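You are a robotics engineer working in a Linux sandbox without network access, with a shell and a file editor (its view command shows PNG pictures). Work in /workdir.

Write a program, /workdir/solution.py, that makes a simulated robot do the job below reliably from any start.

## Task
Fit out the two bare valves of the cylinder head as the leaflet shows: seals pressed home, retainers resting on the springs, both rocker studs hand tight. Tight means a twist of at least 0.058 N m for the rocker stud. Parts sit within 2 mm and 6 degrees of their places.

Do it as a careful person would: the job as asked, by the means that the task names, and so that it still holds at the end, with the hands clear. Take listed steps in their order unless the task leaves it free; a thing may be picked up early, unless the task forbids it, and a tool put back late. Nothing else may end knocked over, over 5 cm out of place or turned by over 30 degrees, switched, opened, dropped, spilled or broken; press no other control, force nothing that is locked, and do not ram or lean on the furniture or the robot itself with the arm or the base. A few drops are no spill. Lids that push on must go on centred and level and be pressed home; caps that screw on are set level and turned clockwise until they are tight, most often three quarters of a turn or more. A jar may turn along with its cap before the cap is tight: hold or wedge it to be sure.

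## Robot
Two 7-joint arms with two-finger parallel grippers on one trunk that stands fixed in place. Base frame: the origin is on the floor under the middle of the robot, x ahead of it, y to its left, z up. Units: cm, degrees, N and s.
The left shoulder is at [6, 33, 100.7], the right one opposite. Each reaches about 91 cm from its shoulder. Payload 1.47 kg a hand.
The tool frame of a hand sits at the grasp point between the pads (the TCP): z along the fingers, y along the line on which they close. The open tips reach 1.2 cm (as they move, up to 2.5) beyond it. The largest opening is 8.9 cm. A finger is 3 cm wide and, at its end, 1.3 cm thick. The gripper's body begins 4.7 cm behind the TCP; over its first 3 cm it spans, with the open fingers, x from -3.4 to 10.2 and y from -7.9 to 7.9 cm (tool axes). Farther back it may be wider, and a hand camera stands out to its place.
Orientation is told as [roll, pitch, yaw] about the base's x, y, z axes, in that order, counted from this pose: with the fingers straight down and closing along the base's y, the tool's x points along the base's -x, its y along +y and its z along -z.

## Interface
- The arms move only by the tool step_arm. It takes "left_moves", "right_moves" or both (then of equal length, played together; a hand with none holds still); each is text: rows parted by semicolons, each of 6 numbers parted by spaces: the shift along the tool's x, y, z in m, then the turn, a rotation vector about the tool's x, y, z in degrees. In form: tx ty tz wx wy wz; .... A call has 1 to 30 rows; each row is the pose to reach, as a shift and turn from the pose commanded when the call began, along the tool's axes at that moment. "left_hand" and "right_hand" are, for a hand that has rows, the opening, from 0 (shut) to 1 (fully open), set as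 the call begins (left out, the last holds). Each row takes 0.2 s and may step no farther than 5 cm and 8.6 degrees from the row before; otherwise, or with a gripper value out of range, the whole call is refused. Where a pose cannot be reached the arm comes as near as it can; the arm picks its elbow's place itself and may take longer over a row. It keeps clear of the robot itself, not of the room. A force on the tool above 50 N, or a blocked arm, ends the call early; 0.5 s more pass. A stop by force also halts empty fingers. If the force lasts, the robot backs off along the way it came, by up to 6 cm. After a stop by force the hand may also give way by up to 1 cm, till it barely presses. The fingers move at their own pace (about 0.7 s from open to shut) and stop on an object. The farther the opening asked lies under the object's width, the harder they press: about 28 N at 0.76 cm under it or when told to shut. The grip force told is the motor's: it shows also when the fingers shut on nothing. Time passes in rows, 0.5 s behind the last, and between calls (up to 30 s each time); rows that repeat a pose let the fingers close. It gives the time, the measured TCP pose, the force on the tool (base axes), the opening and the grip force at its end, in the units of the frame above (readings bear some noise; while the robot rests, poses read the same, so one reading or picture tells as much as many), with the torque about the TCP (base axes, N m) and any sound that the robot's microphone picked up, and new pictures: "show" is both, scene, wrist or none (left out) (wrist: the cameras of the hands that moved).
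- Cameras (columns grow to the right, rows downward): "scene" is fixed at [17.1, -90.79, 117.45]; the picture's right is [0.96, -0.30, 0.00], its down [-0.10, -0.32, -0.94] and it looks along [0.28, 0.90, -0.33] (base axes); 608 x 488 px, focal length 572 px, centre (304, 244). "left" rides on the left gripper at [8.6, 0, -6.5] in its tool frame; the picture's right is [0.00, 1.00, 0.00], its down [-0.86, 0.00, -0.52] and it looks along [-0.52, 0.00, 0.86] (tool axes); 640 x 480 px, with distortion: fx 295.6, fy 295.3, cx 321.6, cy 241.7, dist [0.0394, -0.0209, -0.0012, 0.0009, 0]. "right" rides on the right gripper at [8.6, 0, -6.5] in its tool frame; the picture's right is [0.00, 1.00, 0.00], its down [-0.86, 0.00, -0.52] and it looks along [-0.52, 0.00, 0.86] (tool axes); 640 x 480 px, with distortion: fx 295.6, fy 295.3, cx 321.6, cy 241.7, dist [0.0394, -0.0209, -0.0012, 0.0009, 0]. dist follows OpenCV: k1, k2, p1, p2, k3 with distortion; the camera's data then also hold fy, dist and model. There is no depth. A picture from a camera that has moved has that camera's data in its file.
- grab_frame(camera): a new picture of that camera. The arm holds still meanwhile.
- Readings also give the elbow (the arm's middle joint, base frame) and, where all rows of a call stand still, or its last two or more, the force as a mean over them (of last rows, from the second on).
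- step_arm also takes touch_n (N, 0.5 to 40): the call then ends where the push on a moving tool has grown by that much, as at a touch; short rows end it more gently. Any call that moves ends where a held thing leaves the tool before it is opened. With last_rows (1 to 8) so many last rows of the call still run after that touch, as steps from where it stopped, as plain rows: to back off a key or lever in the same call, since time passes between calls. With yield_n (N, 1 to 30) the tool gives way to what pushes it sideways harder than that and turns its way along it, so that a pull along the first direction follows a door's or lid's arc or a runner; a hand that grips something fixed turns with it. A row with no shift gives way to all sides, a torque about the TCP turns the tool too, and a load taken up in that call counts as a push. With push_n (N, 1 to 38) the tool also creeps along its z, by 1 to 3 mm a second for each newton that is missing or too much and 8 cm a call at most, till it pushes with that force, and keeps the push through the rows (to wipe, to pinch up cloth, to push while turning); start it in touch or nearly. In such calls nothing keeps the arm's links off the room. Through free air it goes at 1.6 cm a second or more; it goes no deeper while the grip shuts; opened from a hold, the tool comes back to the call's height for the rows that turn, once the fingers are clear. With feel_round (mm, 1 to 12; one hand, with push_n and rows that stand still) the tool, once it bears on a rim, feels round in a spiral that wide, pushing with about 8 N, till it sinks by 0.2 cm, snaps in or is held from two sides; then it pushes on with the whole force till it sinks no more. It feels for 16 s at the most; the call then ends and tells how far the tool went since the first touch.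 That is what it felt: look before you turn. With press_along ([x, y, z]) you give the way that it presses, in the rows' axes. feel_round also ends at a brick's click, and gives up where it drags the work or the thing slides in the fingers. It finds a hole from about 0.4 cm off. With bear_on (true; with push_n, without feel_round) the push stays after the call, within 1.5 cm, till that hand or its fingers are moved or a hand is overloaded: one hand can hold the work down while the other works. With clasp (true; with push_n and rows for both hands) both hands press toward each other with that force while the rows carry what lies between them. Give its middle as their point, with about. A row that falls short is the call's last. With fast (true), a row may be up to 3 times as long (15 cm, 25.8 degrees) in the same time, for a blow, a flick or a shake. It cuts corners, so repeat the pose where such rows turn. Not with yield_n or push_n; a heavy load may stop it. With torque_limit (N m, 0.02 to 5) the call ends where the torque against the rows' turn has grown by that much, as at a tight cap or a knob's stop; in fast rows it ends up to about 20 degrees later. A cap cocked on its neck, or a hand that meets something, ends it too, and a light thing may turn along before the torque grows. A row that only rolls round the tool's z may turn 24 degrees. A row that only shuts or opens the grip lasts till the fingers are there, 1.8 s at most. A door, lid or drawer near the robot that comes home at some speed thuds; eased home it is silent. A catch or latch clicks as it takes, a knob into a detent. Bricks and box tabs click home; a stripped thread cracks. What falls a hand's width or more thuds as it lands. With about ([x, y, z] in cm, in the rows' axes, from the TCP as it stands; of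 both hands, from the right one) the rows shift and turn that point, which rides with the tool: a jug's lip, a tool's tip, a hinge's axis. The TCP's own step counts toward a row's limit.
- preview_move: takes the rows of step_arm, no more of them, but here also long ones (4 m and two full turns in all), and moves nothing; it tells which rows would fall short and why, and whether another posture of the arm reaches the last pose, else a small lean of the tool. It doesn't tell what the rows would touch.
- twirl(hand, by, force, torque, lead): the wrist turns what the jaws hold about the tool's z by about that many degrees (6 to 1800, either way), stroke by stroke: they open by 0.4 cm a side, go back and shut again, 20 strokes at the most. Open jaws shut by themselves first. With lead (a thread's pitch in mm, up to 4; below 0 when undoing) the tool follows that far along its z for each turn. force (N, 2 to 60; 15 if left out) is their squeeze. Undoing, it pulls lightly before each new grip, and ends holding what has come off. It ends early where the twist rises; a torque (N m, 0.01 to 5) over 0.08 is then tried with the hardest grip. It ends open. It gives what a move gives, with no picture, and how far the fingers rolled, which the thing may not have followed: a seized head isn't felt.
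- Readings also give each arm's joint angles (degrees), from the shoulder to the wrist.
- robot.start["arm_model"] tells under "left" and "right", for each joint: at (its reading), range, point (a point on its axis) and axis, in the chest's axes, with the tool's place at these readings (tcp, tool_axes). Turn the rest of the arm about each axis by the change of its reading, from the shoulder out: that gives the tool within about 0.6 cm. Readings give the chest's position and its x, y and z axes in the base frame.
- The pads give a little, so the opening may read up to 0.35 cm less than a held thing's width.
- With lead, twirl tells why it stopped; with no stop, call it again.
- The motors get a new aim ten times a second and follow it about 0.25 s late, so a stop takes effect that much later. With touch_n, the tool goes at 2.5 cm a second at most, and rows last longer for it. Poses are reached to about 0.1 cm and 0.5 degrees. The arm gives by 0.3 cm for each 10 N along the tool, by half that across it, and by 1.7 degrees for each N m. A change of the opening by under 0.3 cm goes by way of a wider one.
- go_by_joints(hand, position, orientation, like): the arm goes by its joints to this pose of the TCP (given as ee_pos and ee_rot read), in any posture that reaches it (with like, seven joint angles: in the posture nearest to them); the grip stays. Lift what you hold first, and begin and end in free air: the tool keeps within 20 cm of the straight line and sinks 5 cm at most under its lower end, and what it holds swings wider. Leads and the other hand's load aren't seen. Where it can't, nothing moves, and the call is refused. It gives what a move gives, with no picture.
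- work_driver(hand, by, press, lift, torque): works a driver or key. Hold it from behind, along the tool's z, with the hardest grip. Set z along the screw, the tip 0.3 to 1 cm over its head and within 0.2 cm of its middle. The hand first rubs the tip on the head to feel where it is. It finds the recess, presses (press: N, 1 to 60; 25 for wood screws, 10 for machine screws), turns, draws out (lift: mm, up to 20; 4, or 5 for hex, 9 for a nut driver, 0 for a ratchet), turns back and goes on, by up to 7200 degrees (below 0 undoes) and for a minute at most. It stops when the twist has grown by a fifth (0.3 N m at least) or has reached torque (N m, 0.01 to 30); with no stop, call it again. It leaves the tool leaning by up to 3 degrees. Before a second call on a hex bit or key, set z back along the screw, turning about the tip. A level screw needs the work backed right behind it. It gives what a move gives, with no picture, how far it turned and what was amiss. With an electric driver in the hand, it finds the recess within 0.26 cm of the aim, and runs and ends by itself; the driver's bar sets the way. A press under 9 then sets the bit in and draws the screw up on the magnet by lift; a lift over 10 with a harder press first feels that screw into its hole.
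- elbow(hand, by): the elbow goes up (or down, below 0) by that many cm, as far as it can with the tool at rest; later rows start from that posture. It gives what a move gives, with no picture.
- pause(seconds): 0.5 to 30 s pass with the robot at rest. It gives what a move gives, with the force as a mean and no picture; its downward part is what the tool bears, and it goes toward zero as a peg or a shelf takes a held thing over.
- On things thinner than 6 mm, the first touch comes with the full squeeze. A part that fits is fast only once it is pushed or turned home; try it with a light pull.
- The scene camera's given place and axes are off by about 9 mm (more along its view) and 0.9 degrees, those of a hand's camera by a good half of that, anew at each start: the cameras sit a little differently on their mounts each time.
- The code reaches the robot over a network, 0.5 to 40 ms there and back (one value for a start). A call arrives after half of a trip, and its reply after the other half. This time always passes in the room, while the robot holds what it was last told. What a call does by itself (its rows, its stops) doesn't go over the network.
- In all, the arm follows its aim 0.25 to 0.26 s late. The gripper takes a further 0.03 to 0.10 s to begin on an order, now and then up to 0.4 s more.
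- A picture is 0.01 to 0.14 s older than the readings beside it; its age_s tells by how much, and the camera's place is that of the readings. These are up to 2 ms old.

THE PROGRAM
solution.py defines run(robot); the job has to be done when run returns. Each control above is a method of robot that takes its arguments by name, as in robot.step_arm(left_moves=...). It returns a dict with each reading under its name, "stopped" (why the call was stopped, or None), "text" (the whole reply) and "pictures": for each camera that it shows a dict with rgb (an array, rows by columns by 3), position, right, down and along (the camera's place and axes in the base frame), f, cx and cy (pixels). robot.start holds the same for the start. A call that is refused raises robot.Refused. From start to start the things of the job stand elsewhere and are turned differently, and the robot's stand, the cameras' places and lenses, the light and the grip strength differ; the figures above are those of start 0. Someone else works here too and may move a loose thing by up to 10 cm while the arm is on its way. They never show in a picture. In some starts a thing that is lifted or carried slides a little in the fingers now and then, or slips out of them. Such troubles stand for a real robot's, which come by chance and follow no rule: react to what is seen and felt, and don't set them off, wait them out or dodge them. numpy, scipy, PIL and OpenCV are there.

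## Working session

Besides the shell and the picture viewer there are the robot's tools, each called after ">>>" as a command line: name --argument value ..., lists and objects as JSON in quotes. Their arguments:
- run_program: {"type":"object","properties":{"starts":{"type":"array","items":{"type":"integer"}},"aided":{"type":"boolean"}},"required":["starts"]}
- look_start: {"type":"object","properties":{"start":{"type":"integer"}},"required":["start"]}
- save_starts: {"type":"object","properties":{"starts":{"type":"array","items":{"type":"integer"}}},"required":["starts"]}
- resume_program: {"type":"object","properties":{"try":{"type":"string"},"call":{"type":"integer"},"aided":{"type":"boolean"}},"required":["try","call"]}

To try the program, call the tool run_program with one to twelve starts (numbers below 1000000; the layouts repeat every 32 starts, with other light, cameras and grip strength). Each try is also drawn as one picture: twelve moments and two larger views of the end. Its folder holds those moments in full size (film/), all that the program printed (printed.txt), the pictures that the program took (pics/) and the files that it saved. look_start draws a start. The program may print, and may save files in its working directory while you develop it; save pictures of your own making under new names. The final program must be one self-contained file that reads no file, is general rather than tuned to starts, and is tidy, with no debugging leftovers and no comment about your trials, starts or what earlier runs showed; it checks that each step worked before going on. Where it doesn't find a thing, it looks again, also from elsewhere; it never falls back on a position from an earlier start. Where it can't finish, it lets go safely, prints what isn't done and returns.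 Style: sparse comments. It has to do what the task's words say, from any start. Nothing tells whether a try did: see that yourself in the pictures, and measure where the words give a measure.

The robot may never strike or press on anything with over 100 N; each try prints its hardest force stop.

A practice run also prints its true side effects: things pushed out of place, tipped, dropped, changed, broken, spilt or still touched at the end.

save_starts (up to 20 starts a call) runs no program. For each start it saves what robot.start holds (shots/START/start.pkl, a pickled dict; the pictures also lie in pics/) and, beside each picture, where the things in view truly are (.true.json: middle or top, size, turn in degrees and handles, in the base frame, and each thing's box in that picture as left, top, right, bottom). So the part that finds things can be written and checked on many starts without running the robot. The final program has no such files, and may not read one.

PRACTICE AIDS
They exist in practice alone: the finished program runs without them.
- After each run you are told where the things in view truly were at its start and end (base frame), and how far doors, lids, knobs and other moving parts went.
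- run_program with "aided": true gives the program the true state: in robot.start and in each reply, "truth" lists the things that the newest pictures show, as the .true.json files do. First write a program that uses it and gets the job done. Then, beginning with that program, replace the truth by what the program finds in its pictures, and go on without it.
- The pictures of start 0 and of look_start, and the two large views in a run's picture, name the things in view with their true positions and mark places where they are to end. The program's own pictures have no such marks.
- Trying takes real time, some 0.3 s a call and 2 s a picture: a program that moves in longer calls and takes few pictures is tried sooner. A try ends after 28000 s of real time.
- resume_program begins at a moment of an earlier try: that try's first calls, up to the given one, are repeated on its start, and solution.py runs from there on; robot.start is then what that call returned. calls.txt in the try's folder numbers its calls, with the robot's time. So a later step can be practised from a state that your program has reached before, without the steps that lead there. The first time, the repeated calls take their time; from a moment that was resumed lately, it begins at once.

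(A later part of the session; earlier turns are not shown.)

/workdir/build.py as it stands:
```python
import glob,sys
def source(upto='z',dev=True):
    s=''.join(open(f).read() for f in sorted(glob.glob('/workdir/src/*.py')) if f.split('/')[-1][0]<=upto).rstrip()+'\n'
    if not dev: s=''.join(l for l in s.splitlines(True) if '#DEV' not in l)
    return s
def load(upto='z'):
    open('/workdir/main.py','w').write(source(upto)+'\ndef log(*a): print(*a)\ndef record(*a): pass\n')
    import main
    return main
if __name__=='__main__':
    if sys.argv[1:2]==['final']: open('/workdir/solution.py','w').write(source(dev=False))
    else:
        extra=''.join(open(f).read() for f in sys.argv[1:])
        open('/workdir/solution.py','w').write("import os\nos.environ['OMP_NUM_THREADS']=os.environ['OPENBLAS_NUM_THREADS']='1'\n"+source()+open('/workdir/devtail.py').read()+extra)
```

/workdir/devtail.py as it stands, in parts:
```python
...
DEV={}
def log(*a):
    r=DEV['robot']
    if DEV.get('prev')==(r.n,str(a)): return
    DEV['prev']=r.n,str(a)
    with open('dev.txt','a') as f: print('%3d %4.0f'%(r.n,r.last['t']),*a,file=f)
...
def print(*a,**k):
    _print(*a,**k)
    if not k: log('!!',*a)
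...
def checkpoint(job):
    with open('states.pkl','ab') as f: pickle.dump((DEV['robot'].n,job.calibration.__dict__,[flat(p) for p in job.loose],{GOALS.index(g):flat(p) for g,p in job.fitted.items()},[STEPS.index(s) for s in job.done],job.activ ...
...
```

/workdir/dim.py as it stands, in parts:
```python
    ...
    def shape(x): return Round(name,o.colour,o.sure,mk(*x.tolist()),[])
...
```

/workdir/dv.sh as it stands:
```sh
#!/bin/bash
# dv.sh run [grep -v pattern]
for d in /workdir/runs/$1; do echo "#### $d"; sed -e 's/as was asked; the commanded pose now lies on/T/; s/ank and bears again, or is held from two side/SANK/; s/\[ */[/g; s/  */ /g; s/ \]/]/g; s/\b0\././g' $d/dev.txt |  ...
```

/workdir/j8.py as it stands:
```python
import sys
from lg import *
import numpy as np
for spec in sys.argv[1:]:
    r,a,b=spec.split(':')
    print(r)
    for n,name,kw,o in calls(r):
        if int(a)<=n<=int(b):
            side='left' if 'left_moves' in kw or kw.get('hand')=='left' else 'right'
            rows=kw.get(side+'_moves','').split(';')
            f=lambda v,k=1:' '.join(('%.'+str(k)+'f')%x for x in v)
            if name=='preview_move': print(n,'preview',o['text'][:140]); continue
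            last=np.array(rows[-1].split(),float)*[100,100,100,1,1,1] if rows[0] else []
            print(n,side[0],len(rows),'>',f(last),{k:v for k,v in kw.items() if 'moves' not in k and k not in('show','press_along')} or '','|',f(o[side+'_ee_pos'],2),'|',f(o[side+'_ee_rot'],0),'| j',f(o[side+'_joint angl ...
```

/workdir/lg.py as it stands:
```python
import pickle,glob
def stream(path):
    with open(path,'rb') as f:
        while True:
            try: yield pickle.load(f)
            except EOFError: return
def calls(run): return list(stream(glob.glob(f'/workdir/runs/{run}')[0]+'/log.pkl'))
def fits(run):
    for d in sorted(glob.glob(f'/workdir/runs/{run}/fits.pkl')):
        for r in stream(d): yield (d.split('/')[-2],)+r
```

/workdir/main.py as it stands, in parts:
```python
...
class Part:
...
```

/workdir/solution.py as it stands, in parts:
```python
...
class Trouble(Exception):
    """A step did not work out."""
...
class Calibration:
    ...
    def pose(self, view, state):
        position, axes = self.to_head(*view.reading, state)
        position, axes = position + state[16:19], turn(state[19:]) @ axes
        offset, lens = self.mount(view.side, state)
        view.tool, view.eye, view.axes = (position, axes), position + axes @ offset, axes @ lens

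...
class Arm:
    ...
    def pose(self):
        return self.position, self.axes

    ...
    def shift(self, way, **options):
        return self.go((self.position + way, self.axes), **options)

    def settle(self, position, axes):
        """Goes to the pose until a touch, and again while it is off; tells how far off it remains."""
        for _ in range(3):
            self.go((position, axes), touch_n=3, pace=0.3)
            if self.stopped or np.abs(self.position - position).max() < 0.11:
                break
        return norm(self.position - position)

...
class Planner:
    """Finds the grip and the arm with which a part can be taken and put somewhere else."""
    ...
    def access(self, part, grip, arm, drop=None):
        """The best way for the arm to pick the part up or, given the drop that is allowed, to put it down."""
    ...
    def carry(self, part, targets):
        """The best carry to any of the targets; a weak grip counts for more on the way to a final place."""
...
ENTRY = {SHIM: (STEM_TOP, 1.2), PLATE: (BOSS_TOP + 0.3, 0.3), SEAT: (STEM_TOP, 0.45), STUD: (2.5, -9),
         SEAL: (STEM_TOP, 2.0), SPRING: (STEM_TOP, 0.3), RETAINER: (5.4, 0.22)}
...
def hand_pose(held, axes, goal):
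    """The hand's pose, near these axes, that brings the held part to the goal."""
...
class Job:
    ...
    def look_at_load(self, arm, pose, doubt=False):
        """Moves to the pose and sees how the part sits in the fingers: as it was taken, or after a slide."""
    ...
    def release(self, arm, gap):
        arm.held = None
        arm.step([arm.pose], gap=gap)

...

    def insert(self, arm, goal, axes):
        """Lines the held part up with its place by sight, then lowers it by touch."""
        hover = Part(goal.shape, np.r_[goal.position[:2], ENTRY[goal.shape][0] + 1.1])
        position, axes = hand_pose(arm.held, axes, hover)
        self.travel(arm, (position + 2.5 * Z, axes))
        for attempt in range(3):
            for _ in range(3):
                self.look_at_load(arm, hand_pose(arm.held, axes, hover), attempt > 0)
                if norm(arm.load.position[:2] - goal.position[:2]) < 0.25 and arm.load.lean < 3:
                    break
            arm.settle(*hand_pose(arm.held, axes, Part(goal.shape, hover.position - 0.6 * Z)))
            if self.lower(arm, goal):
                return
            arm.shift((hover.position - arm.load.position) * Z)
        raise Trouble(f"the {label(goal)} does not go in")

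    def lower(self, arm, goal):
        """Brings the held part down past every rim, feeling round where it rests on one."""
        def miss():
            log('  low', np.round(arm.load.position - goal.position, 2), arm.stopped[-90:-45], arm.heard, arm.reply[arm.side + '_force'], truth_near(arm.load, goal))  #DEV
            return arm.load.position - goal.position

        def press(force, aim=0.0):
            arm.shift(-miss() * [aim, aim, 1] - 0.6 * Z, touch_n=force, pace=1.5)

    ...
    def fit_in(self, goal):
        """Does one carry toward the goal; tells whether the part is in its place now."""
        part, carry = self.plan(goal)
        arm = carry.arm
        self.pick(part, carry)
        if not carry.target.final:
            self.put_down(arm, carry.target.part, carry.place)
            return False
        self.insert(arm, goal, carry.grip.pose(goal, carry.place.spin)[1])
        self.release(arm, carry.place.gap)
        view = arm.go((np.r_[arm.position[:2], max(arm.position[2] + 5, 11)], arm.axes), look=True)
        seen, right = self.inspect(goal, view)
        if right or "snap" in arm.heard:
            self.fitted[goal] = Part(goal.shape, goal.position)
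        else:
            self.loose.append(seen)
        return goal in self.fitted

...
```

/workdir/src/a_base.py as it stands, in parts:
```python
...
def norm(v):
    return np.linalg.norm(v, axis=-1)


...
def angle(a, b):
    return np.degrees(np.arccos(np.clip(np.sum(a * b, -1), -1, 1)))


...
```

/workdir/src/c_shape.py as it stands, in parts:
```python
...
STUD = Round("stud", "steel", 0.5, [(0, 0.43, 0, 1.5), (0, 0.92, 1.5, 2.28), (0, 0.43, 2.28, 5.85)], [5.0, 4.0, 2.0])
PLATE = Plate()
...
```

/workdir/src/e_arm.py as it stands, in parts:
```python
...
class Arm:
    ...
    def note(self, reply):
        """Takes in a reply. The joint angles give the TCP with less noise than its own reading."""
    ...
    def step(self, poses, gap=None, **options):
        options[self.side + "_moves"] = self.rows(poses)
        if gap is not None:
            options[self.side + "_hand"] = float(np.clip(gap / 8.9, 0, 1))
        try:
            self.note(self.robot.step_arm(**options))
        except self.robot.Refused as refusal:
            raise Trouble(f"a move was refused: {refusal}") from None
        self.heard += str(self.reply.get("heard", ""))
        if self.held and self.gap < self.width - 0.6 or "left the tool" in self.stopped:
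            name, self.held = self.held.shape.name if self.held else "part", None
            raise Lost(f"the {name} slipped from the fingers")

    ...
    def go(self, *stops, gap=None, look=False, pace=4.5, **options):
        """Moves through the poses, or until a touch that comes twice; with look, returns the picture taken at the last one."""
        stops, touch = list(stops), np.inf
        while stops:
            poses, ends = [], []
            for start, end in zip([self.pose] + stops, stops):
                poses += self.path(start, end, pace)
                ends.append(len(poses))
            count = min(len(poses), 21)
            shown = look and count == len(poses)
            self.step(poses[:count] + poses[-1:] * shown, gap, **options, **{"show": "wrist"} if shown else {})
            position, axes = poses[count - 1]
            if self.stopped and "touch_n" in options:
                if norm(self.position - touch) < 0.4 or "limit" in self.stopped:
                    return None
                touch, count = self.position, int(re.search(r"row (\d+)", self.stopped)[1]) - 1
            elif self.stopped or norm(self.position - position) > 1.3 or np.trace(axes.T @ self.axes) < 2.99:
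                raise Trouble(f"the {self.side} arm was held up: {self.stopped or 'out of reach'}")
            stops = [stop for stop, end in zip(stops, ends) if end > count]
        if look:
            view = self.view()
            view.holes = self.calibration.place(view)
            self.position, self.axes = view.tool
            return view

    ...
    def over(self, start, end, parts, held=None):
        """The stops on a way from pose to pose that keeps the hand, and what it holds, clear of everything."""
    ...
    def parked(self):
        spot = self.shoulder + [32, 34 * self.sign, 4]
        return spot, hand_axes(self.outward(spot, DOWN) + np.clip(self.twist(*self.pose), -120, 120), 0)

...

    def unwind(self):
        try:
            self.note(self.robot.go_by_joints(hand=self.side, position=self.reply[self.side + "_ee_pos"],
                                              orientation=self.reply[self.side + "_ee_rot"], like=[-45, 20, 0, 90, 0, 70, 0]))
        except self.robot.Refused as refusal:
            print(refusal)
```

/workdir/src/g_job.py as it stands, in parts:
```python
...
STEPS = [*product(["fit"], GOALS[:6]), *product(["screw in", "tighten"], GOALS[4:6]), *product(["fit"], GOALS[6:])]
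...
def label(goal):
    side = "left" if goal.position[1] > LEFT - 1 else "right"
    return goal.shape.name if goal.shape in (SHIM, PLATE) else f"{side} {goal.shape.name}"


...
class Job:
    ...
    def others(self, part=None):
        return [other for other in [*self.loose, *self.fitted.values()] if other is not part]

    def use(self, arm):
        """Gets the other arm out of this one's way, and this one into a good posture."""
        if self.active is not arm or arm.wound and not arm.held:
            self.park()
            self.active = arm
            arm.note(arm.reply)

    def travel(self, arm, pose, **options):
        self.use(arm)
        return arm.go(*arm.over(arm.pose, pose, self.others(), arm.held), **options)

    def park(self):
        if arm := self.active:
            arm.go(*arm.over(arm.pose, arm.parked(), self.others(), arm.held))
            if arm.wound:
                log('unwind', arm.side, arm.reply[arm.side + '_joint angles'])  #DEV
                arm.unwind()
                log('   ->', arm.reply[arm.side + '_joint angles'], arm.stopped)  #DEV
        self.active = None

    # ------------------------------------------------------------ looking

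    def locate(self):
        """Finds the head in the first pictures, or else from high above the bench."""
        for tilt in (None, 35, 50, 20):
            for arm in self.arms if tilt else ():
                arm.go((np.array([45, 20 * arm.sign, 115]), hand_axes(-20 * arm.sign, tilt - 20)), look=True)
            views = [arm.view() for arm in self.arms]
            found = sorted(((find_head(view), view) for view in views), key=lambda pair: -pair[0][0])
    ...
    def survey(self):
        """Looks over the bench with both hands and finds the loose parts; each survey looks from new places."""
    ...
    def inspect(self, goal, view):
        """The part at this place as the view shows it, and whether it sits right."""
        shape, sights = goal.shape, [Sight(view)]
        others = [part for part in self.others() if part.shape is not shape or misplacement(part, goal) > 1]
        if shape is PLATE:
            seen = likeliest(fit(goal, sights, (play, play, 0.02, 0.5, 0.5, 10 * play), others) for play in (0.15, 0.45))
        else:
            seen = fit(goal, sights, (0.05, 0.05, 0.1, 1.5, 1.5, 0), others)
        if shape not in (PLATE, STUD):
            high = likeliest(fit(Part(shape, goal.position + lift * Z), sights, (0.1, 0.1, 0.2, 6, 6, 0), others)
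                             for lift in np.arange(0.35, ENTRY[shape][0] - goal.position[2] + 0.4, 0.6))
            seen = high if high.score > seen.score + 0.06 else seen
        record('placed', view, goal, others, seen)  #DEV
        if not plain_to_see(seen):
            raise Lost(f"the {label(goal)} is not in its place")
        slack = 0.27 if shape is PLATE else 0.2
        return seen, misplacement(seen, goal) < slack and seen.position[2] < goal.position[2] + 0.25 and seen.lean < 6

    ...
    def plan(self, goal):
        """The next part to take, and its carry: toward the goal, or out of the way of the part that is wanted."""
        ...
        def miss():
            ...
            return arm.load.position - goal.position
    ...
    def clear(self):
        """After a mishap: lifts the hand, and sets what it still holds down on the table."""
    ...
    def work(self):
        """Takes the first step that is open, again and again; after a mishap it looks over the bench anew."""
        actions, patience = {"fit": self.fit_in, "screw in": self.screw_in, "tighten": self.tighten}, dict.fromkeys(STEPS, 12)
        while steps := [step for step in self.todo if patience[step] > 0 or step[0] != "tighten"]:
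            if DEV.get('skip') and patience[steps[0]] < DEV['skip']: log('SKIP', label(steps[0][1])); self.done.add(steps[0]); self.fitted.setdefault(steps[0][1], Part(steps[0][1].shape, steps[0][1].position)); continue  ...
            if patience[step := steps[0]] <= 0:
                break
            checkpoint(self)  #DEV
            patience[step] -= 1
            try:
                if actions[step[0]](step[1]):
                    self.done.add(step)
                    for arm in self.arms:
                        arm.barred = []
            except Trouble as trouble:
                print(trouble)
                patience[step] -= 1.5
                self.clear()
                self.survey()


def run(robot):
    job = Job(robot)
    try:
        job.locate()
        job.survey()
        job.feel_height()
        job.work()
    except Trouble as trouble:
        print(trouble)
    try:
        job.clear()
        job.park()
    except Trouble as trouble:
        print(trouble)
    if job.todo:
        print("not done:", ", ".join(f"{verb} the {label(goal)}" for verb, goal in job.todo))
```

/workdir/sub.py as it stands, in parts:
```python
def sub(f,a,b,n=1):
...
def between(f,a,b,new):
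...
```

```bash
cd /workdir && cat sub.py && python3 - <<'E'
from sub import *
sub('e','''        if self.held and self.gap < self.width - 0.6 or "left the tool" in self.stopped:
            name, self.held = self.held.shape.name if self.held else "part", None
''','''        if self.held and (self.gap < self.width - 0.6 or "left the tool" in self.stopped):
            name, self.held = self.held.shape.name, None
''')
sub('e','''            if self.stopped and "touch_n" in options:
''','''            if self.stopped and "touch_n" in options or "left the tool" in self.stopped:
''')
sub('e','''    def unwind(self):
        try:
            self.note(self.robot.go_by_joints(hand=self.side, position=self.reply[self.side + "_ee_pos"],
                                              orientation=self.reply[self.side + "_ee_rot"], like=[-45, 20, 0, 90, 0, 70, 0]))
        except self.robot.Refused as refusal:
            print(refusal)
''','''    def ease(self, unwind=False):
        """Raises an elbow that has drifted aside; in open air, a wound-up arm takes a new posture."""
        side = self.side
        try:
            if unwind and self.wound:
                log('unwind', side, self.reply[side + '_joint angles'])  #DEV
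                self.note(self.robot.go_by_joints(hand=side, position=self.reply[side + "_ee_pos"],
                                                  orientation=self.reply[side + "_ee_rot"], like=[-45, 20, 0, 90, 0, 70, 0]))
                log('   ->', self.reply[side + '_joint angles'], self.stopped)  #DEV
            if 35 < abs(self.reply[side + "_joint angles"][2]) < 90:
                self.note(self.robot.elbow(hand=side, by=20))
        except self.robot.Refused as refusal:
            print(refusal)
''')
between('g','    def use(self, arm):','    # ------------------------------------------------------------ looking','''    def use(self, arm):
        """Gets the other arm out of this one's way, and this one into a good posture."""
        if self.active is not arm or arm.wound:
            self.park()
            self.active = arm
            arm.note(arm.reply)
        arm.ease()

    def travel(self, arm, pose, **options):
        for _ in range(2):
            self.use(arm)
            view = arm.go(*arm.over(arm.pose, pose, self.others(), arm.held), **options)
            if arm.held or not arm.wound:
                break
        return view

    def park(self):
        if arm := self.active:
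            arm.go(*arm.over(arm.pose, arm.parked(), self.others(), arm.held))
            arm.ease(unwind=True)
        self.active = None

''')
sub('g','''        if shape is PLATE:
            for _ in range(6):''','''        if shape is STUD and angle(arm.axes[:, 2], -Z) > 40:
            return miss()[2] < 0.2
        if shape is PLATE:
            for _ in range(6):''')
between('g','        actions, patience = {','\n\ndef run(robot)','''        actions, patience = {"fit": self.fit_in, "screw in": self.screw_in, "tighten": self.tighten}, dict.fromkeys(STEPS, 12)
        mishap = False
        while steps := [step for step in self.todo if patience[step] > 0 or step[0] != "tighten"]:
            if DEV.get('skip') and patience[steps[0]] < DEV['skip']: log('SKIP', label(steps[0][1])); self.done.add(steps[0]); self.fitted.setdefault(steps[0][1], Part(steps[0][1].shape, steps[0][1].position)); continue  #DEV
            if patience[step := steps[0]] <= 0:
                break
            checkpoint(self)  #DEV
            patience[step] -= 1
            try:
                if mishap:
                    self.clear()
                    self.survey()
                    mishap = False
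                elif actions[step[0]](step[1]):
                    self.done.add(step)
                    for arm in self.arms:
                        arm.barred = []
            except Trouble as trouble:
                print(trouble)
                mishap = True
''')
E
sed -n '/def work/,$p' src/g_job.py; ./dv.sh 022_start119 | grep -E '^(12[7-9]|1[3-7][0-9]|21[5-9]|22[0-9]|23[0-9]) '
```

```text
def sub(f,a,b,n=1):
    f='/workdir/src/'+{'a':'a_base','b':'b_view','c':'c_shape','d':'d_see','e':'e_arm','f':'f_plan','g':'g_job'}[f]+'.py'
    s=open(f).read();assert s.count(a)>=1,(f,a);open(f,'w').write(s.replace(a,b) if n==0 else s.replace(a,b,n))
def between(f,a,b,new):
    f='/workdir/src/'+{'a':'a_base','b':'b_view','c':'c_shape','d':'d_see','e':'e_arm','f':'f_plan','g':'g_job'}[f]+'.py'
    s=open(f).read();i=s.index(a);j=s.index(b,i) if b else len(s);open(f,'w').write(s[:i]+new+s[j:])
    def work(self):
        """Takes the first step that is open, again and again; after a mishap it looks over the bench anew."""
        actions, patience = {"fit": self.fit_in, "screw in": self.screw_in, "tighten": self.tighten}, dict.fromkeys(STEPS, 12)
        mishap = False
        while steps := [step for step in self.todo if patience[step] > 0 or step[0] != "tighten"]:
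            if DEV.get('skip') and patience[steps[0]] < DEV['skip']: log('SKIP', label(steps[0][1])); self.done.add(steps[0]); self.fitted.setdefault(steps[0][1], Part(steps[0][1].shape, steps[0][1].position)); continue  #DEV
            if patience[step := steps[0]] <= 0:
                break
            checkpoint(self)  #DEV
            patience[step] -= 1
            try:
                if mishap:
                    self.clear()
                    self.survey()
                    mishap = False
                elif actions[step[0]](step[1]):
                    self.done.add(step)
                    for arm in self.arms:
                        arm.barred = []
            except Trouble as trouble:
                print(trouble)
                mishap = True


def run(robot):
    job = Job(robot)
    try:
        job.locate()
        job.survey()
        job.feel_height()
        job.work()
    except Trouble as trouble:
        print(trouble)
    try:
        job.clear()
        job.park()
    except Trouble as trouble:
        print(trouble)
    if job.todo:
        print("not done:", ", ".join(f"{verb} the {label(goal)}" for verb, goal in job.todo))
127 299 placed seal h5 s1.01 d [. .01 -.04] at [-.02 7.99 1.01] l2.0 ERR [. -.03 -.05] l0
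127 299 plan == seal [-13.2 1.8 -10.3] right b114 e1.7/.1 c11.1(2.1,1.2,.4) t24 gap1.3 way2 REST [-24. 12. -10.]
130 338 pick seal h3 s1.06 d [-.05 -.01 .01] at [-13.99 1.74 -10.3] l90.9 ERR [-.05 -.04 -.02] l90
132 342 pick off [.05 .1 .11] False
133 343 grip 1.73/1.74 27.7 [-.1, -.4, .9]
136 349 held seal h0 s1.06 d [-.01 .04 -.] at [-24. 11.25 -8.36] l90.2 ERR [. -.11 -.06] l91
138 352 put down [.01 -.12 -.07] T [. . .04] l90
140 354 plan == seal [-24. 11.9 -10.3] left b-25 e-.2/-.7 c6.4(1.2,2.9,2.0) t65 gap1.3 way2 
143 371 pick seal h1 s0.99 d [-.09 -.01 -.] at [-24.07 11.13 -10.34] l90.1 ERR [-.08 -.03 -.04] l90
145 375 pick off [.05 .02 -.05] False
146 376 grip 1.75/1.74 28.4 [.9, .0, .3]
149 383 held seal h4 s0.70 d [.01 .01 -.04] at [-.12 3.09 6.15] l0.2 ERR [.08 -.01 -.01] l0
149 383 SLID .78 [.26 .11 -.18] 5
150 385 held seal h4 s0.64 d [.02 .02 -.03] at [-.21 3.24 6.53] l4.9 ERR [.04 .02 -.03] l5
151 386 held seal h4 s0.71 d [.02 .03 -.05] at [.11 3.2 6.21] l0.5 ERR [.11 -. -.05] l1
152 387 low [-.01 .03 4.71] [.4, -.4, .0] T [-.1 -.01 4.71] l0
155 392 low [-.02 .02 .56] T [.2, 1.4, .2] T [. -.01 .61] l1
157 394 low [.04 -.04 .45] [-5.8, 4.3, 15.1] T [.01 -.02 .51] l1
159 396 held seal h4 s0.57 d [.07 .03 -.03] at [.04 3.18 6.29] l0.6 ERR [.05 -.03 .03] l6
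159 396 SLID .88 [.28 .12 -.19] 12
160 398 held seal h3 s0.52 d [.07 .04 .] at [.03 3.18 6.35] l11.0 ERR [.1 .03 -.02] l6
160 398 SLID .86 [.34 .15 -.13] 0
161 399 low [-.08 -.03 4.72] [-.7, -.6, -.7] T [-.4 -.12 4.81] l6
163 401 low [.1 .06 3.21] T [-.2, -.6, .9] T [-.3 -.12 3.31] l6
164 409 low [.35 .18 .58] SANK [.0, .1, 1.0] T [. .08 .71] l6
166 412 low [.32 .13 .48] T [-.5, .6, -.3] T [.01 -.02 .51] l3
168 413 held seal h3 s0.54 d [.08 .05 .06] at [-.25 3.11 6.41] l11.4 ERR [.02 -.04 .04] l3
168 413 SLID .81 [.27 .12 -.06] 1
169 415 low [.08 -. 4.69] [.6, .7, -.5] T [-.2 -.12 4.71] l2
171 417 low [-. -. 3.23] T [-.4, .0, .2] T [-.3 -.12 3.31] l2
172 425 low [.22 .06 .22] SANK [1.2, 1.2, 2.4] T [.01 -.03 .31] l3
173 426 low [.24 .05 .23] [-5.1, 3.3, 13.6] T [.02 -.03 .31] l3
174 427 !! the right seal does not go in
177 434 held seal h0 s0.57 d [. .05 -.07] at [-23.84 11.35 -8.23] l80.0 ERR [.06 .08 -.] l88
177 434 SLID .90 [-.02 -.06 -.38] 89
179 438 put down [-.04 .06 -.34] T [-.1 .1 .03] l89
215 537 pick off [.01 .04 -.02] False
216 538 grip .01/3.10 22.6 [-.8, -.2, .6]
218 542 !! the fingers missed the spring
233 578 survey [7, 5, 15, 14, 4, 3, 4, 6, 11, 14, 5, 6] [65.53 6.03 84.15] ring0.90 ring0.86 iner0.53 iner0.50
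233 578 plan == spring [-25.1 -10.1 -8.7] left b0 e3.4/.0 c0.5(.0,.0,.2) t0 gap1.3 way2 
237 599 pick spring h3 s0.98 d [-.02 -.03 .] at [-25.13 -10.12 -11.21] l0.4 ERR [-.02 -. .03] l0
239 603 pick off [-.01 -.06 .05] False
```

```bash
cd /workdir && for d in runs/01[5-9]* runs/02*; do awk -v d=${d#runs/} '/plan ==/{P=$0; sub(/.*\] (left|right)/,"",P)} / held seal/{h=1;k=0} / held (stud|seat|spring|shim|retainer|guide)/{h=0} / low /&&h{k++; if(k==1) print d,P; else print "     ",$0}' $d/dev.txt; done 2>/dev/null | sed -e 's/as was asked; the commanded pose now lies on/T/; s/ank and bears again, or is held from two side/SANK/; s/\[ */[/g; s/  */ /g; s/ \]/]/g; s/\b0\././g' | cut -c1-130; python3 j8.py 022_start119:152:158 022_start119:172:173 | cut -c1-220
```

```text
015_start10 b25 e0.8/-1.0 c3.8(2.0,1.0,.8) t24 gap1.3 way2 
 344 640 low [-.06 .05 3.06] T [.8, -1.2, .0] T [. .05 3.11] l0
 345 646 low [-.02 -.02 -.] SANK SNAP [.5, -2.2, .9] T [. .05 .01] l0
015_start10 b6 e0.2/-.1 c2.0(.7,.9,.5) t5 gap1.3 way2 
 357 667 low [.08 -.13 3.25] T [-1.9, -.1, .2] T [-. -.12 3.21] l1
 358 672 low [-.01 .02 -.07] SANK SNAP [.0, .4, .1] T [. -.01 .01] l0
022_start100 b0 e0.1/.5 c2.0(.8,.7,.5) t0 gap1.3 way2 
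 200 525 low [-.01 .01 -.05] T snap [-.1, -.3, .1] T [. .04 .01] l0
022_start102 b0 e0.1/.5 c2.0(.8,.7,.5) t0 gap1.3 way2 
 130 269 low [.07 .14 3.21] T [.0, -1.2, .4] T [.1 .15 3.31] l1
 131 275 low [-.04 -.06 -.14] SANK snap [.7, .3, -.2] T [. .04 .01] l0
022_start102 b32 e0.9/-.4 c9.2(3.5,2.9,.9) t32 gap0.7 way5 
 147 308 low [.01 .03 -.06] T snap [-.9, .1, .1] T [. -.01 .01] l0
022_start107 b0 e0.1/.0 c2.0(.6,.7,.7) t0 gap1.3 way2 
 132 312 low [-.08 .06 2.97] T [-1.1, .0, -.2] T [.1 -.06 3.21] l1
 133 316 low [-.15 .07 -.19] SANK snap [-.2, -.6, -.5] T [-. .05 .01] l0
022_start107 b0 e0.1/.0 c2.0(.6,.7,.7) t0 gap1.3 way2 
 146 338 low [.07 -.06 3.11] T [-.9, .0, -.5] T [.1 -.01 3.21] l1
 147 343 low [-.05 -. -.16] SANK snap [.6, .6, .4] T [. -.01 .01] l0
022_start112 b12 e0.4/-1.1 c2.9(1.1,.8,.9) t11 gap1.3 way2 
 158 388 low [.01 .03 3.11] T [.0, .1, .2] T [-. .15 3.21] l1
 159 393 low [-.05 -.11 -.09] SANK snap [1.8, -.4, .9] T [-. .05 .01] l0
022_start112 b6 e0.2/-.1 c2.3(.7,.9,.7) t5 gap1.3 way2 
 172 421 low [.04 -.04 2.69] T [1.2, .6, .3] T [. -.02 2.71] l1
 173 426 low [.01 .02 .02] SANK snap [1.6, .5, 1.6] T [. -.01 .01] l0
022_start113 b0 e0.1/.5 c2.0(.8,.7,.5) t0 gap1.3 way2 
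 187 563 low [.01 -. -.01] T snap [-.6, .5, -.3] T [-. .05 .01] l0
022_start113 b0 e0.1/.5 c2.0(.8,.7,.5) t0 gap1.3 way2 
 201 588 low [.06 .01 2.87] T [-.7, .3, .5] T [.1 -.01 2.91] l1
 202 592 low [-. -. -.09] SANK snap [-.4, -.1, 1.2] T [-. -.02 .01] l0
022_start119 b0 e0.1/.0 c2.4(.6,.8,.7) t0 gap1.3 way2 
 124 293 low [-.07 .01 3.05] T [-.6, .3, .4] T [-. -.06 3.21] l3
 125 297 low [-.07 .06 -.09] SANK snap [2.1, -.3, .5] T [-. .04 .01] l0
022_start119 b-25 e-.2/-.7 c6.4(1.2,2.9,2.0) t65 gap1.3 way2 
 155 392 low [-.02 .02 .56] T [.2, 1.4, .2] T [. -.01 .61] l1
 157 394 low [.04 -.04 .45] [-5.8, 4.3, 15.1] T [.01 -.02 .51] l1
022_start119 b-25 e-.2/-.7 c6.4(1.2,2.9,2.0) t65 gap1.3 way2 
 163 401 low [.1 .06 3.21] T [-.2, -.6, .9] T [-.3 -.12 3.31] l6
 164 409 low [.35 .18 .58] SANK [.0, .1, 1.0] T [. .08 .71] l6
 166 412 low [.32 .13 .48] T [-.5, .6, -.3] T [.01 -.02 .51] l3
022_start119 b-25 e-.2/-.7 c6.4(1.2,2.9,2.0) t65 gap1.3 way2 
 171 417 low [-. -. 3.23] T [-.4, .0, .2] T [-.3 -.12 3.31] l2
 172 425 low [.22 .06 .22] SANK [1.2, 1.2, 2.4] T [.01 -.03 .31] l3
 173 426 low [.24 .05 .23] [-5.1, 3.3, 13.6] T [.02 -.03 .31] l3
022_start119 b-32 e-.1/-.7 c6.7(2.0,2.4,2.0) t58 gap1.3 way2 
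 207 518 low [-.02 -.16 3.37] T [.2, .1, .9] T [-.2 -.21 3.41] l0
 208 524 low [.18 -.02 -.] SANK snap [1.3, 1.0, 1.4] T [.02 -.05 .01] l1
022_start119
152 l 2 > 0.3 0.1 0.4 -0.2 0.4 0.2 {'touch_n': 3} | 63.79 8.64 91.95 | 0 -25 20 | j 0 26 32 101 -44 48 -105 | F 0.4 -0.4 0.0 g 1.75  
153 l 4 > 2.2 -0.0 4.8 -0.0 -0.0 0.0 {'touch_n': 3} | 63.83 8.69 89.37 | 0 -25 20 | j 1 28 31 102 -46 46 -102 | F 1.0 -1.1 -0.2 g 1.75 row 3 (left hand): the force on the tool changed by as much as w 
154 l 2 > 1.2 -0.1 2.5 -0.1 0.0 -0.2 {'touch_n': 3} | 63.81 8.69 88.00 | 0 -25 20 | j 2 29 30 102 -48 44 -101 | F -1.1 0.3 -0.6 g 1.75 row 2 (left hand): the force on the tool changed by as much as w 
155 l 1 > 0.5 -0.0 1.1 -0.1 0.0 -0.2 {'touch_n': 3} | 63.80 8.60 87.91 | -0 -25 20 | j 2 29 30 102 -48 44 -100 | F 0.2 1.4 0.2 g 1.75 row 1 (left hand): the force on the tool changed by as much as w 
156 l 1 > 0.5 0.0 1.1 0.0 -0.0 0.0 {'touch_n': 16} | 63.81 8.56 87.83 | -0 -25 20 | j 2 29 30 102 -48 44 -100 | F -0.8 1.7 0.8 g 1.75 row 1 (left hand): the force on the tool changed by as much as w 
157 l 1 > 0.5 0.0 1.0 -0.2 -0.3 0.3 {'touch_n': 16} | 63.83 8.55 87.79 | -1 -25 21 | j 2 29 29 103 -49 43 -100 | F -5.8 4.3 15.1 g 1.75  
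158 l 2 > -2.1 -0.1 -4.3 0.0 -0.0 -0.0  | 63.59 8.51 91.41 | 0 -25 20 | j 1 26 31 101 -45 48 -104 | F -0.1 -0.2 0.1 g 1.75  
022_start119
172 l 2 > 0.0 0.0 0.0 0.0 0.0 0.0 {'push_n': 6, 'feel_round': 3} | 63.57 8.64 87.19 | -3 -36 21 | j 7 26 23 109 -66 36 -82 | F 1.2 1.2 2.4 g 1.76 row 2 (left hand): it sank and bears again, or is held from two  
173 l 1 > 0.5 0.0 0.7 0.0 -0.0 -0.0 {'touch_n': 16} | 63.57 8.63 87.16 | -3 -36 21 | j 8 26 23 109 -66 37 -82 | F -5.1 3.3 13.6 g 1.76  
```

```bash
cd /workdir && python3 - <<'E'
from lg import *
import numpy as np
for n,name,kw,o in calls('022_start119'):
    if n in(152,156,157,166,172,173):
        F=np.array(o['left_force']);T=np.array(o['left_torque'])*100
        print(n,F,T,o['left_ee_pos'],o['left_ee_rot'],np.round(np.cross(F,T)/F.dot(F),2),[ (t['name'],t['centre']) for t in o['truth'] if 'seal' in t['name'] or 'seat' in t['name']])
E
ls runs/022_start119/pics | sed -n '40,70p' | tr '\n' ' '
```

```text
152 [ 0.4 -0.4  0. ] [-3.  5.  0.] [63.79, 8.64, 91.95] [0.1, -24.8, 20.2] [-0.  -0.   2.5] [('brass spring seat', [65.5, 9.3, 84.6]), ('brass spring seat', [65.5, 14.0, 84.7]), ('blue stem seal', [65.4, 9.2, 90.7]), ('blue stem seal', [65.5, 14.0, 86.0])]
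156 [-0.8  1.7  0.8] [-5. -5. -4.] [63.81, 8.56, 87.83] [-0.4, -24.8, 20.4] [-0.67 -1.73  3.  ] [('brass spring seat', [65.5, 9.3, 84.6]), ('brass spring seat', [65.5, 14.0, 84.7]), ('blue stem seal', [65.5, 9.2, 86.5]), ('blue stem seal', [65.5, 14.0, 86.0])]
157 [-5.8  4.3 15.1] [-61.   1.  18.] [63.83, 8.55, 87.79] [-1.0, -25.3, 20.6] [ 0.22 -2.92  0.92] [('brass spring seat', [65.5, 9.3, 84.6]), ('brass spring seat', [65.5, 14.0, 84.7]), ('blue stem seal', [65.5, 9.2, 86.5]), ('blue stem seal', [65.5, 14.0, 86.0])]
166 [-0.5  0.6 -0.3] [ 1.  0. -6.] [63.54, 8.62, 87.5] [-1.0, -36.6, 19.7] [-5.14 -4.71 -0.86] [('brass spring seat', [65.5, 9.3, 84.6]), ('brass spring seat', [65.5, 14.0, 84.7]), ('blue stem seal', [65.5, 9.2, 86.5]), ('blue stem seal', [65.5, 14.0, 86.0])]
172 [1.2 1.2 2.4] [1. 5. 0.] [63.57, 8.64, 87.19] [-2.6, -36.0, 20.9] [-1.39  0.28  0.56] [('brass spring seat', [65.5, 9.3, 84.6]), ('brass spring seat', [65.5, 14.0, 84.7]), ('blue stem seal', [65.5, 9.2, 86.3]), ('blue stem seal', [65.5, 14.0, 86.0])]
173 [-5.1  3.3 13.6] [17. 19.  5.] [63.57, 8.63, 87.16] [-2.6, -36.2, 21.0] [-1.09  1.16 -0.69] [('brass spring seat', [65.5, 9.3, 84.6]), ('brass spring seat', [65.5, 14.0, 84.7]), ('blue stem seal', [65.5, 9.2, 86.3]), ('blue stem seal', [65.5, 14.0, 86.0])]
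054_left.png 060_left.json 060_left.png 063_left.json 063_left.png 072_left.json 072_left.png 080_left.json 080_left.png 082_left.json 082_left.png 090_left.json 090_left.png 098_left.json 098_left.png 100_left.json 100_left.png 108_left.json 108_left.png 116_left.json 116_left.png 121_right.json 121_right.png 129_right.json 129_right.png 137_right.json 137_right.png 141_left.json 141_left.png 148_left.json 148_left.png 
```

```bash
cd /workdir && ls runs/022_start119/pics | tr '\n' ' ' | cut -c1-1500; ls runs/022_start119 runs/022_start119/film
```

```text
000_left.json 000_left.png 000_right.json 000_right.png 000_scene.json 000_scene.png 002_right.json 002_right.png 004_right.json 004_right.png 005_right.json 005_right.png 006_right.json 006_right.png 008_right.json 008_right.png 009_right.json 009_right.png 012_left.json 012_left.png 013_left.json 013_left.png 015_left.json 015_left.png 016_left.json 016_left.png 018_left.json 018_left.png 019_left.json 019_left.png 028_left.json 028_left.png 037_left.json 037_left.png 044_left.json 044_left.png 046_left.json 046_left.png 054_left.json 054_left.png 060_left.json 060_left.png 063_left.json 063_left.png 072_left.json 072_left.png 080_left.json 080_left.png 082_left.json 082_left.png 090_left.json 090_left.png 098_left.json 098_left.png 100_left.json 100_left.png 108_left.json 108_left.png 116_left.json 116_left.png 121_right.json 121_right.png 129_right.json 129_right.png 137_right.json 137_right.png 141_left.json 141_left.png 148_left.json 148_left.png 156_left.json 156_left.png 160_right.json 160_right.png 166_right.json 166_right.png 174_left.json 174_left.png 181_left.json 181_left.png 182_left.json 182_left.png 183_left.json 183_left.png 192_left.json 192_left.png 193_left.json 193_left.png 202_left.json 202_left.png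 212_left.json 212_left.png 217_left.json 217_left.png 218_left.json 218_left.png 219_left.json 219_left.png 220_left.json 220_left.png 221_left.json 221_left.png 222_left.json 222_left.png 225_right.json 225_right.png 226_right.json 226_right.png 227_right.js
runs/022_start119:
calls.txt
dev.txt
film
film.png
fits.pkl
log.pkl
pics
printed.txt
solution.py
states.pkl
surveys.pkl

runs/022_start119/film:
00_0s.png
01_29s.png
02_80s.png
03_105s.png
04_131s.png
05_165s.png
06_200s.png
07_255s.png
08_351s.png
09_433s.png
10_551s.png
11_688s.png
```

```bash
cd /workdir && python3 - <<'E'
import glob,re,numpy as np
from lg import *
tot=0
for d in sorted(glob.glob('runs/0[012]*')):
    try: C=[c for c in calls(d.split('/')[1]) if len(c)==4]
    except Exception: continue
    held={};n_c=0;out=[]
    for n,name,kw,o in C:
        if name!='step_arm': continue
        for s in('left','right'):
            if s+'_moves' not in kw: continue
            g=o[s+'_finger_gap']
            if kw.get(s+'_hand')==0 and g>.5 and s not in held: held[s]=[o['t'],g,np.array(o[s+'_ee_pos']),0,n]
            elif s in held:
                if s+'_hand' in kw and kw[s+'_hand']>0:
                    n_c+=held[s][3]>3; del held[s]
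                else:
                    held[s][3]=max(held[s][3],np.linalg.norm(np.array(o[s+'_ee_pos'])-held[s][2]))
                    if g<held[s][1]-.5 or 'left the tool' in (o.get('stopped') or ''):
                        n_c+=1;out.append('n%d(+%d) g%.1f dt%.1f moved%s %s %s'%(n,n-held[s][4],held[s][1],o['t']-held[s][0],np.round(np.array(o[s+'_ee_pos'])-held[s][2]),(o.get('stopped') or '')[11:18],[k for k in kw if k in('feel_round','touch_n')]));del held[s]
    tot+=n_c
    if n_c: print(d[5:],n_c,out or '',end=' | ')
print(tot)
E
```

```text
014_start1 10 ['n173(+2) g3.2 dt3.3 moved[17. 11. 16.] row 9 ( []'] | 014_start2 9  | 014_start7 6  | 015_start10 12  | 015_start2 5  | 015_start7 2  | 017_start1 2  | 017_start10 2  | 017_start7 2  | 018_start1 2  | 018_start14 2  | 018_start7 2  | 019_start1 2  | 019_start14 3 ['n27(+1) g6.6 dt2.0 moved[-0.  0.  6.] row 3 ( []'] | 019_start18 2  | 020_start14 1 ['n28(+3) g3.3 dt4.7 moved[ 17. -18.  15.] row 2 ( []'] | 020_start3 7  | 020_start8 3 ['n53(+2) g6.6 dt2.2 moved[-0. -0.  4.] row 1 ( []'] | 021_start2 10  | 021_start22 9  | 021_start4 11  | 022_start100 9  | 022_start102 12  | 022_start105 4 ['n67(+1) g2.1 dt1.4 moved[-0.  0.  6.]  []'] | 022_start107 12  | 022_start109 7 ["n143(+17) g1.0 dt53.4 moved[ 28. -22.  17.] row 1 ( ['touch_n']"] | 022_start112 13  | 022_start113 13 ["n143(+14) g0.9 dt41.7 moved[ 26. -19.  15.] row 2 ( ['feel_round']"] | 022_start116 1  | 022_start119 14  | 189
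```

```bash
cd /workdir && python3 - <<'E'
import glob,re,numpy as np
for d in sorted(glob.glob('runs/01[4-9]*')+glob.glob('runs/02*')):
    first=False;k=0;out=[]
    try: L=open(d+'/dev.txt').read().splitlines()
    except: continue
    for l in L:
        if ' grip ' in l: first=True;g=l
        if 'plan ==' in l: plan=re.sub(r'\[.*?\]','',l[l.index('==')+3:])
        if ' held ' in l and first and 'ERR' in l:
            first=False;k+=1
            v=[np.array(x.split(),float) for x in re.findall(r'\[(.*?)\]',l)]
            s=v[0]-v[2]
            if np.linalg.norm(s)>.22 or int(l.split()[-1][1:])%90>4 and 'REST' not in plan: out.append('\n    %s %s %s %s'%(l.split()[0],np.round(s,2),l.split()[-1],plan[:40]))
    print(d[5:],k,*out,end=' | ')
E
```

```text
014_start1 9 
    37 [-0.1   0.05  0.26] l0 guide plate  left b0 e-0.4/0.0 c0.9(0.0, 
    134 [-0.14 -0.02 -0.59] l2 seal  left b0 e0.1/0.5 c2.0(0.8,0.7,0.5) | 014_start2 9 | 014_start7 7 
    37 [0.14 0.05 0.28] l1 guide plate  left b0 e-0.4/0.0 c0.9(0.0, 
    79 [-0.14  0.17 -0.01] l0 stud  left b0 e4.5/0.0 c0.0(0.0,0.0,0.0) | 015_start10 12 | 015_start2 6 | 015_start7 2 | 016_start10 0 | 017_start1 2 | 017_start10 2 | 017_start7 2 
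    22 [ 0.15 -0.02 -0.17] l8 guide plate  left b6 e0.6/1.6 c0.7(0.1,0 | 018_start1 2 | 018_start14 2 | 018_start7 2 | 019_start1 2 
    27 [ 0.19 -0.03  0.15] l0 guide plate  left b6 e0.6/1.6 c0.8(0.1,0 | 019_start14 2 | 019_start18 2 | 020_start14 0 | 020_start3 7 
    123 [-0.07  0.12  0.18] l2 stud  right b-32 e1.0/-0.6 c5.5(1.5,2.6, 
    151 [0.05 0.16 0.43] l5 stud  left b0 e4.5/0.0 c0.0(0.0,0.0,0.0) | 020_start8 2 | 021_start2 0 | 021_start22 1 | 021_start4 1 | 022_start100 9 | 022_start102 12 | 022_start105 3 | 022_start107 12 | 022_start109 7 | 022_start112 13 | 022_start113 13 | 022_start116 0 | 022_start119 14 | 
```

```bash
cd /workdir && python3 - <<'E'
from sub import *
between('g','    def insert(self, arm, goal, axes):','    def lower(self','''    def insert(self, arm, goal, place):
        """Lines the held part up with its place by sight, then lowers it by touch; if need be, again from another side."""
        hover = Part(goal.shape, np.r_[goal.position[:2], ENTRY[goal.shape][0] + 1.1])
        for attempt in range(3):
            position, axes = hand_pose(arm.held, arm.grip.pose(goal, place.spin)[1], hover)
            self.travel(arm, (position + 2.5 * Z, axes))
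            for _ in range(3):
                self.look_at_load(arm, hand_pose(arm.held, axes, hover), attempt > 0)
                if norm(arm.load.position[:2] - goal.position[:2]) < 0.25 and arm.load.lean < 3:
                    break
            arm.settle(*hand_pose(arm.held, axes, Part(goal.shape, hover.position - 0.6 * Z)))
            if self.lower(arm, goal):
                return place
            arm.barred.append(arm.pose)
            arm.shift((hover.position - arm.load.position) * Z)
            place = Planner([arm], self.others(), arm).access(goal, arm.grip, arm, goal.shape.drop) or place
        raise Trouble(f"the {label(goal)} does not go in")

''')
sub('g','''        self.insert(arm, goal, carry.grip.pose(goal, carry.place.spin)[1])
        self.release(arm, carry.place.gap)
''','''        self.release(arm, self.insert(arm, goal, carry.place).gap)
''')
E
python3 build.py && python3 -c "import ast;ast.parse(open('solution.py').read())"
```

```text
(no output)
```

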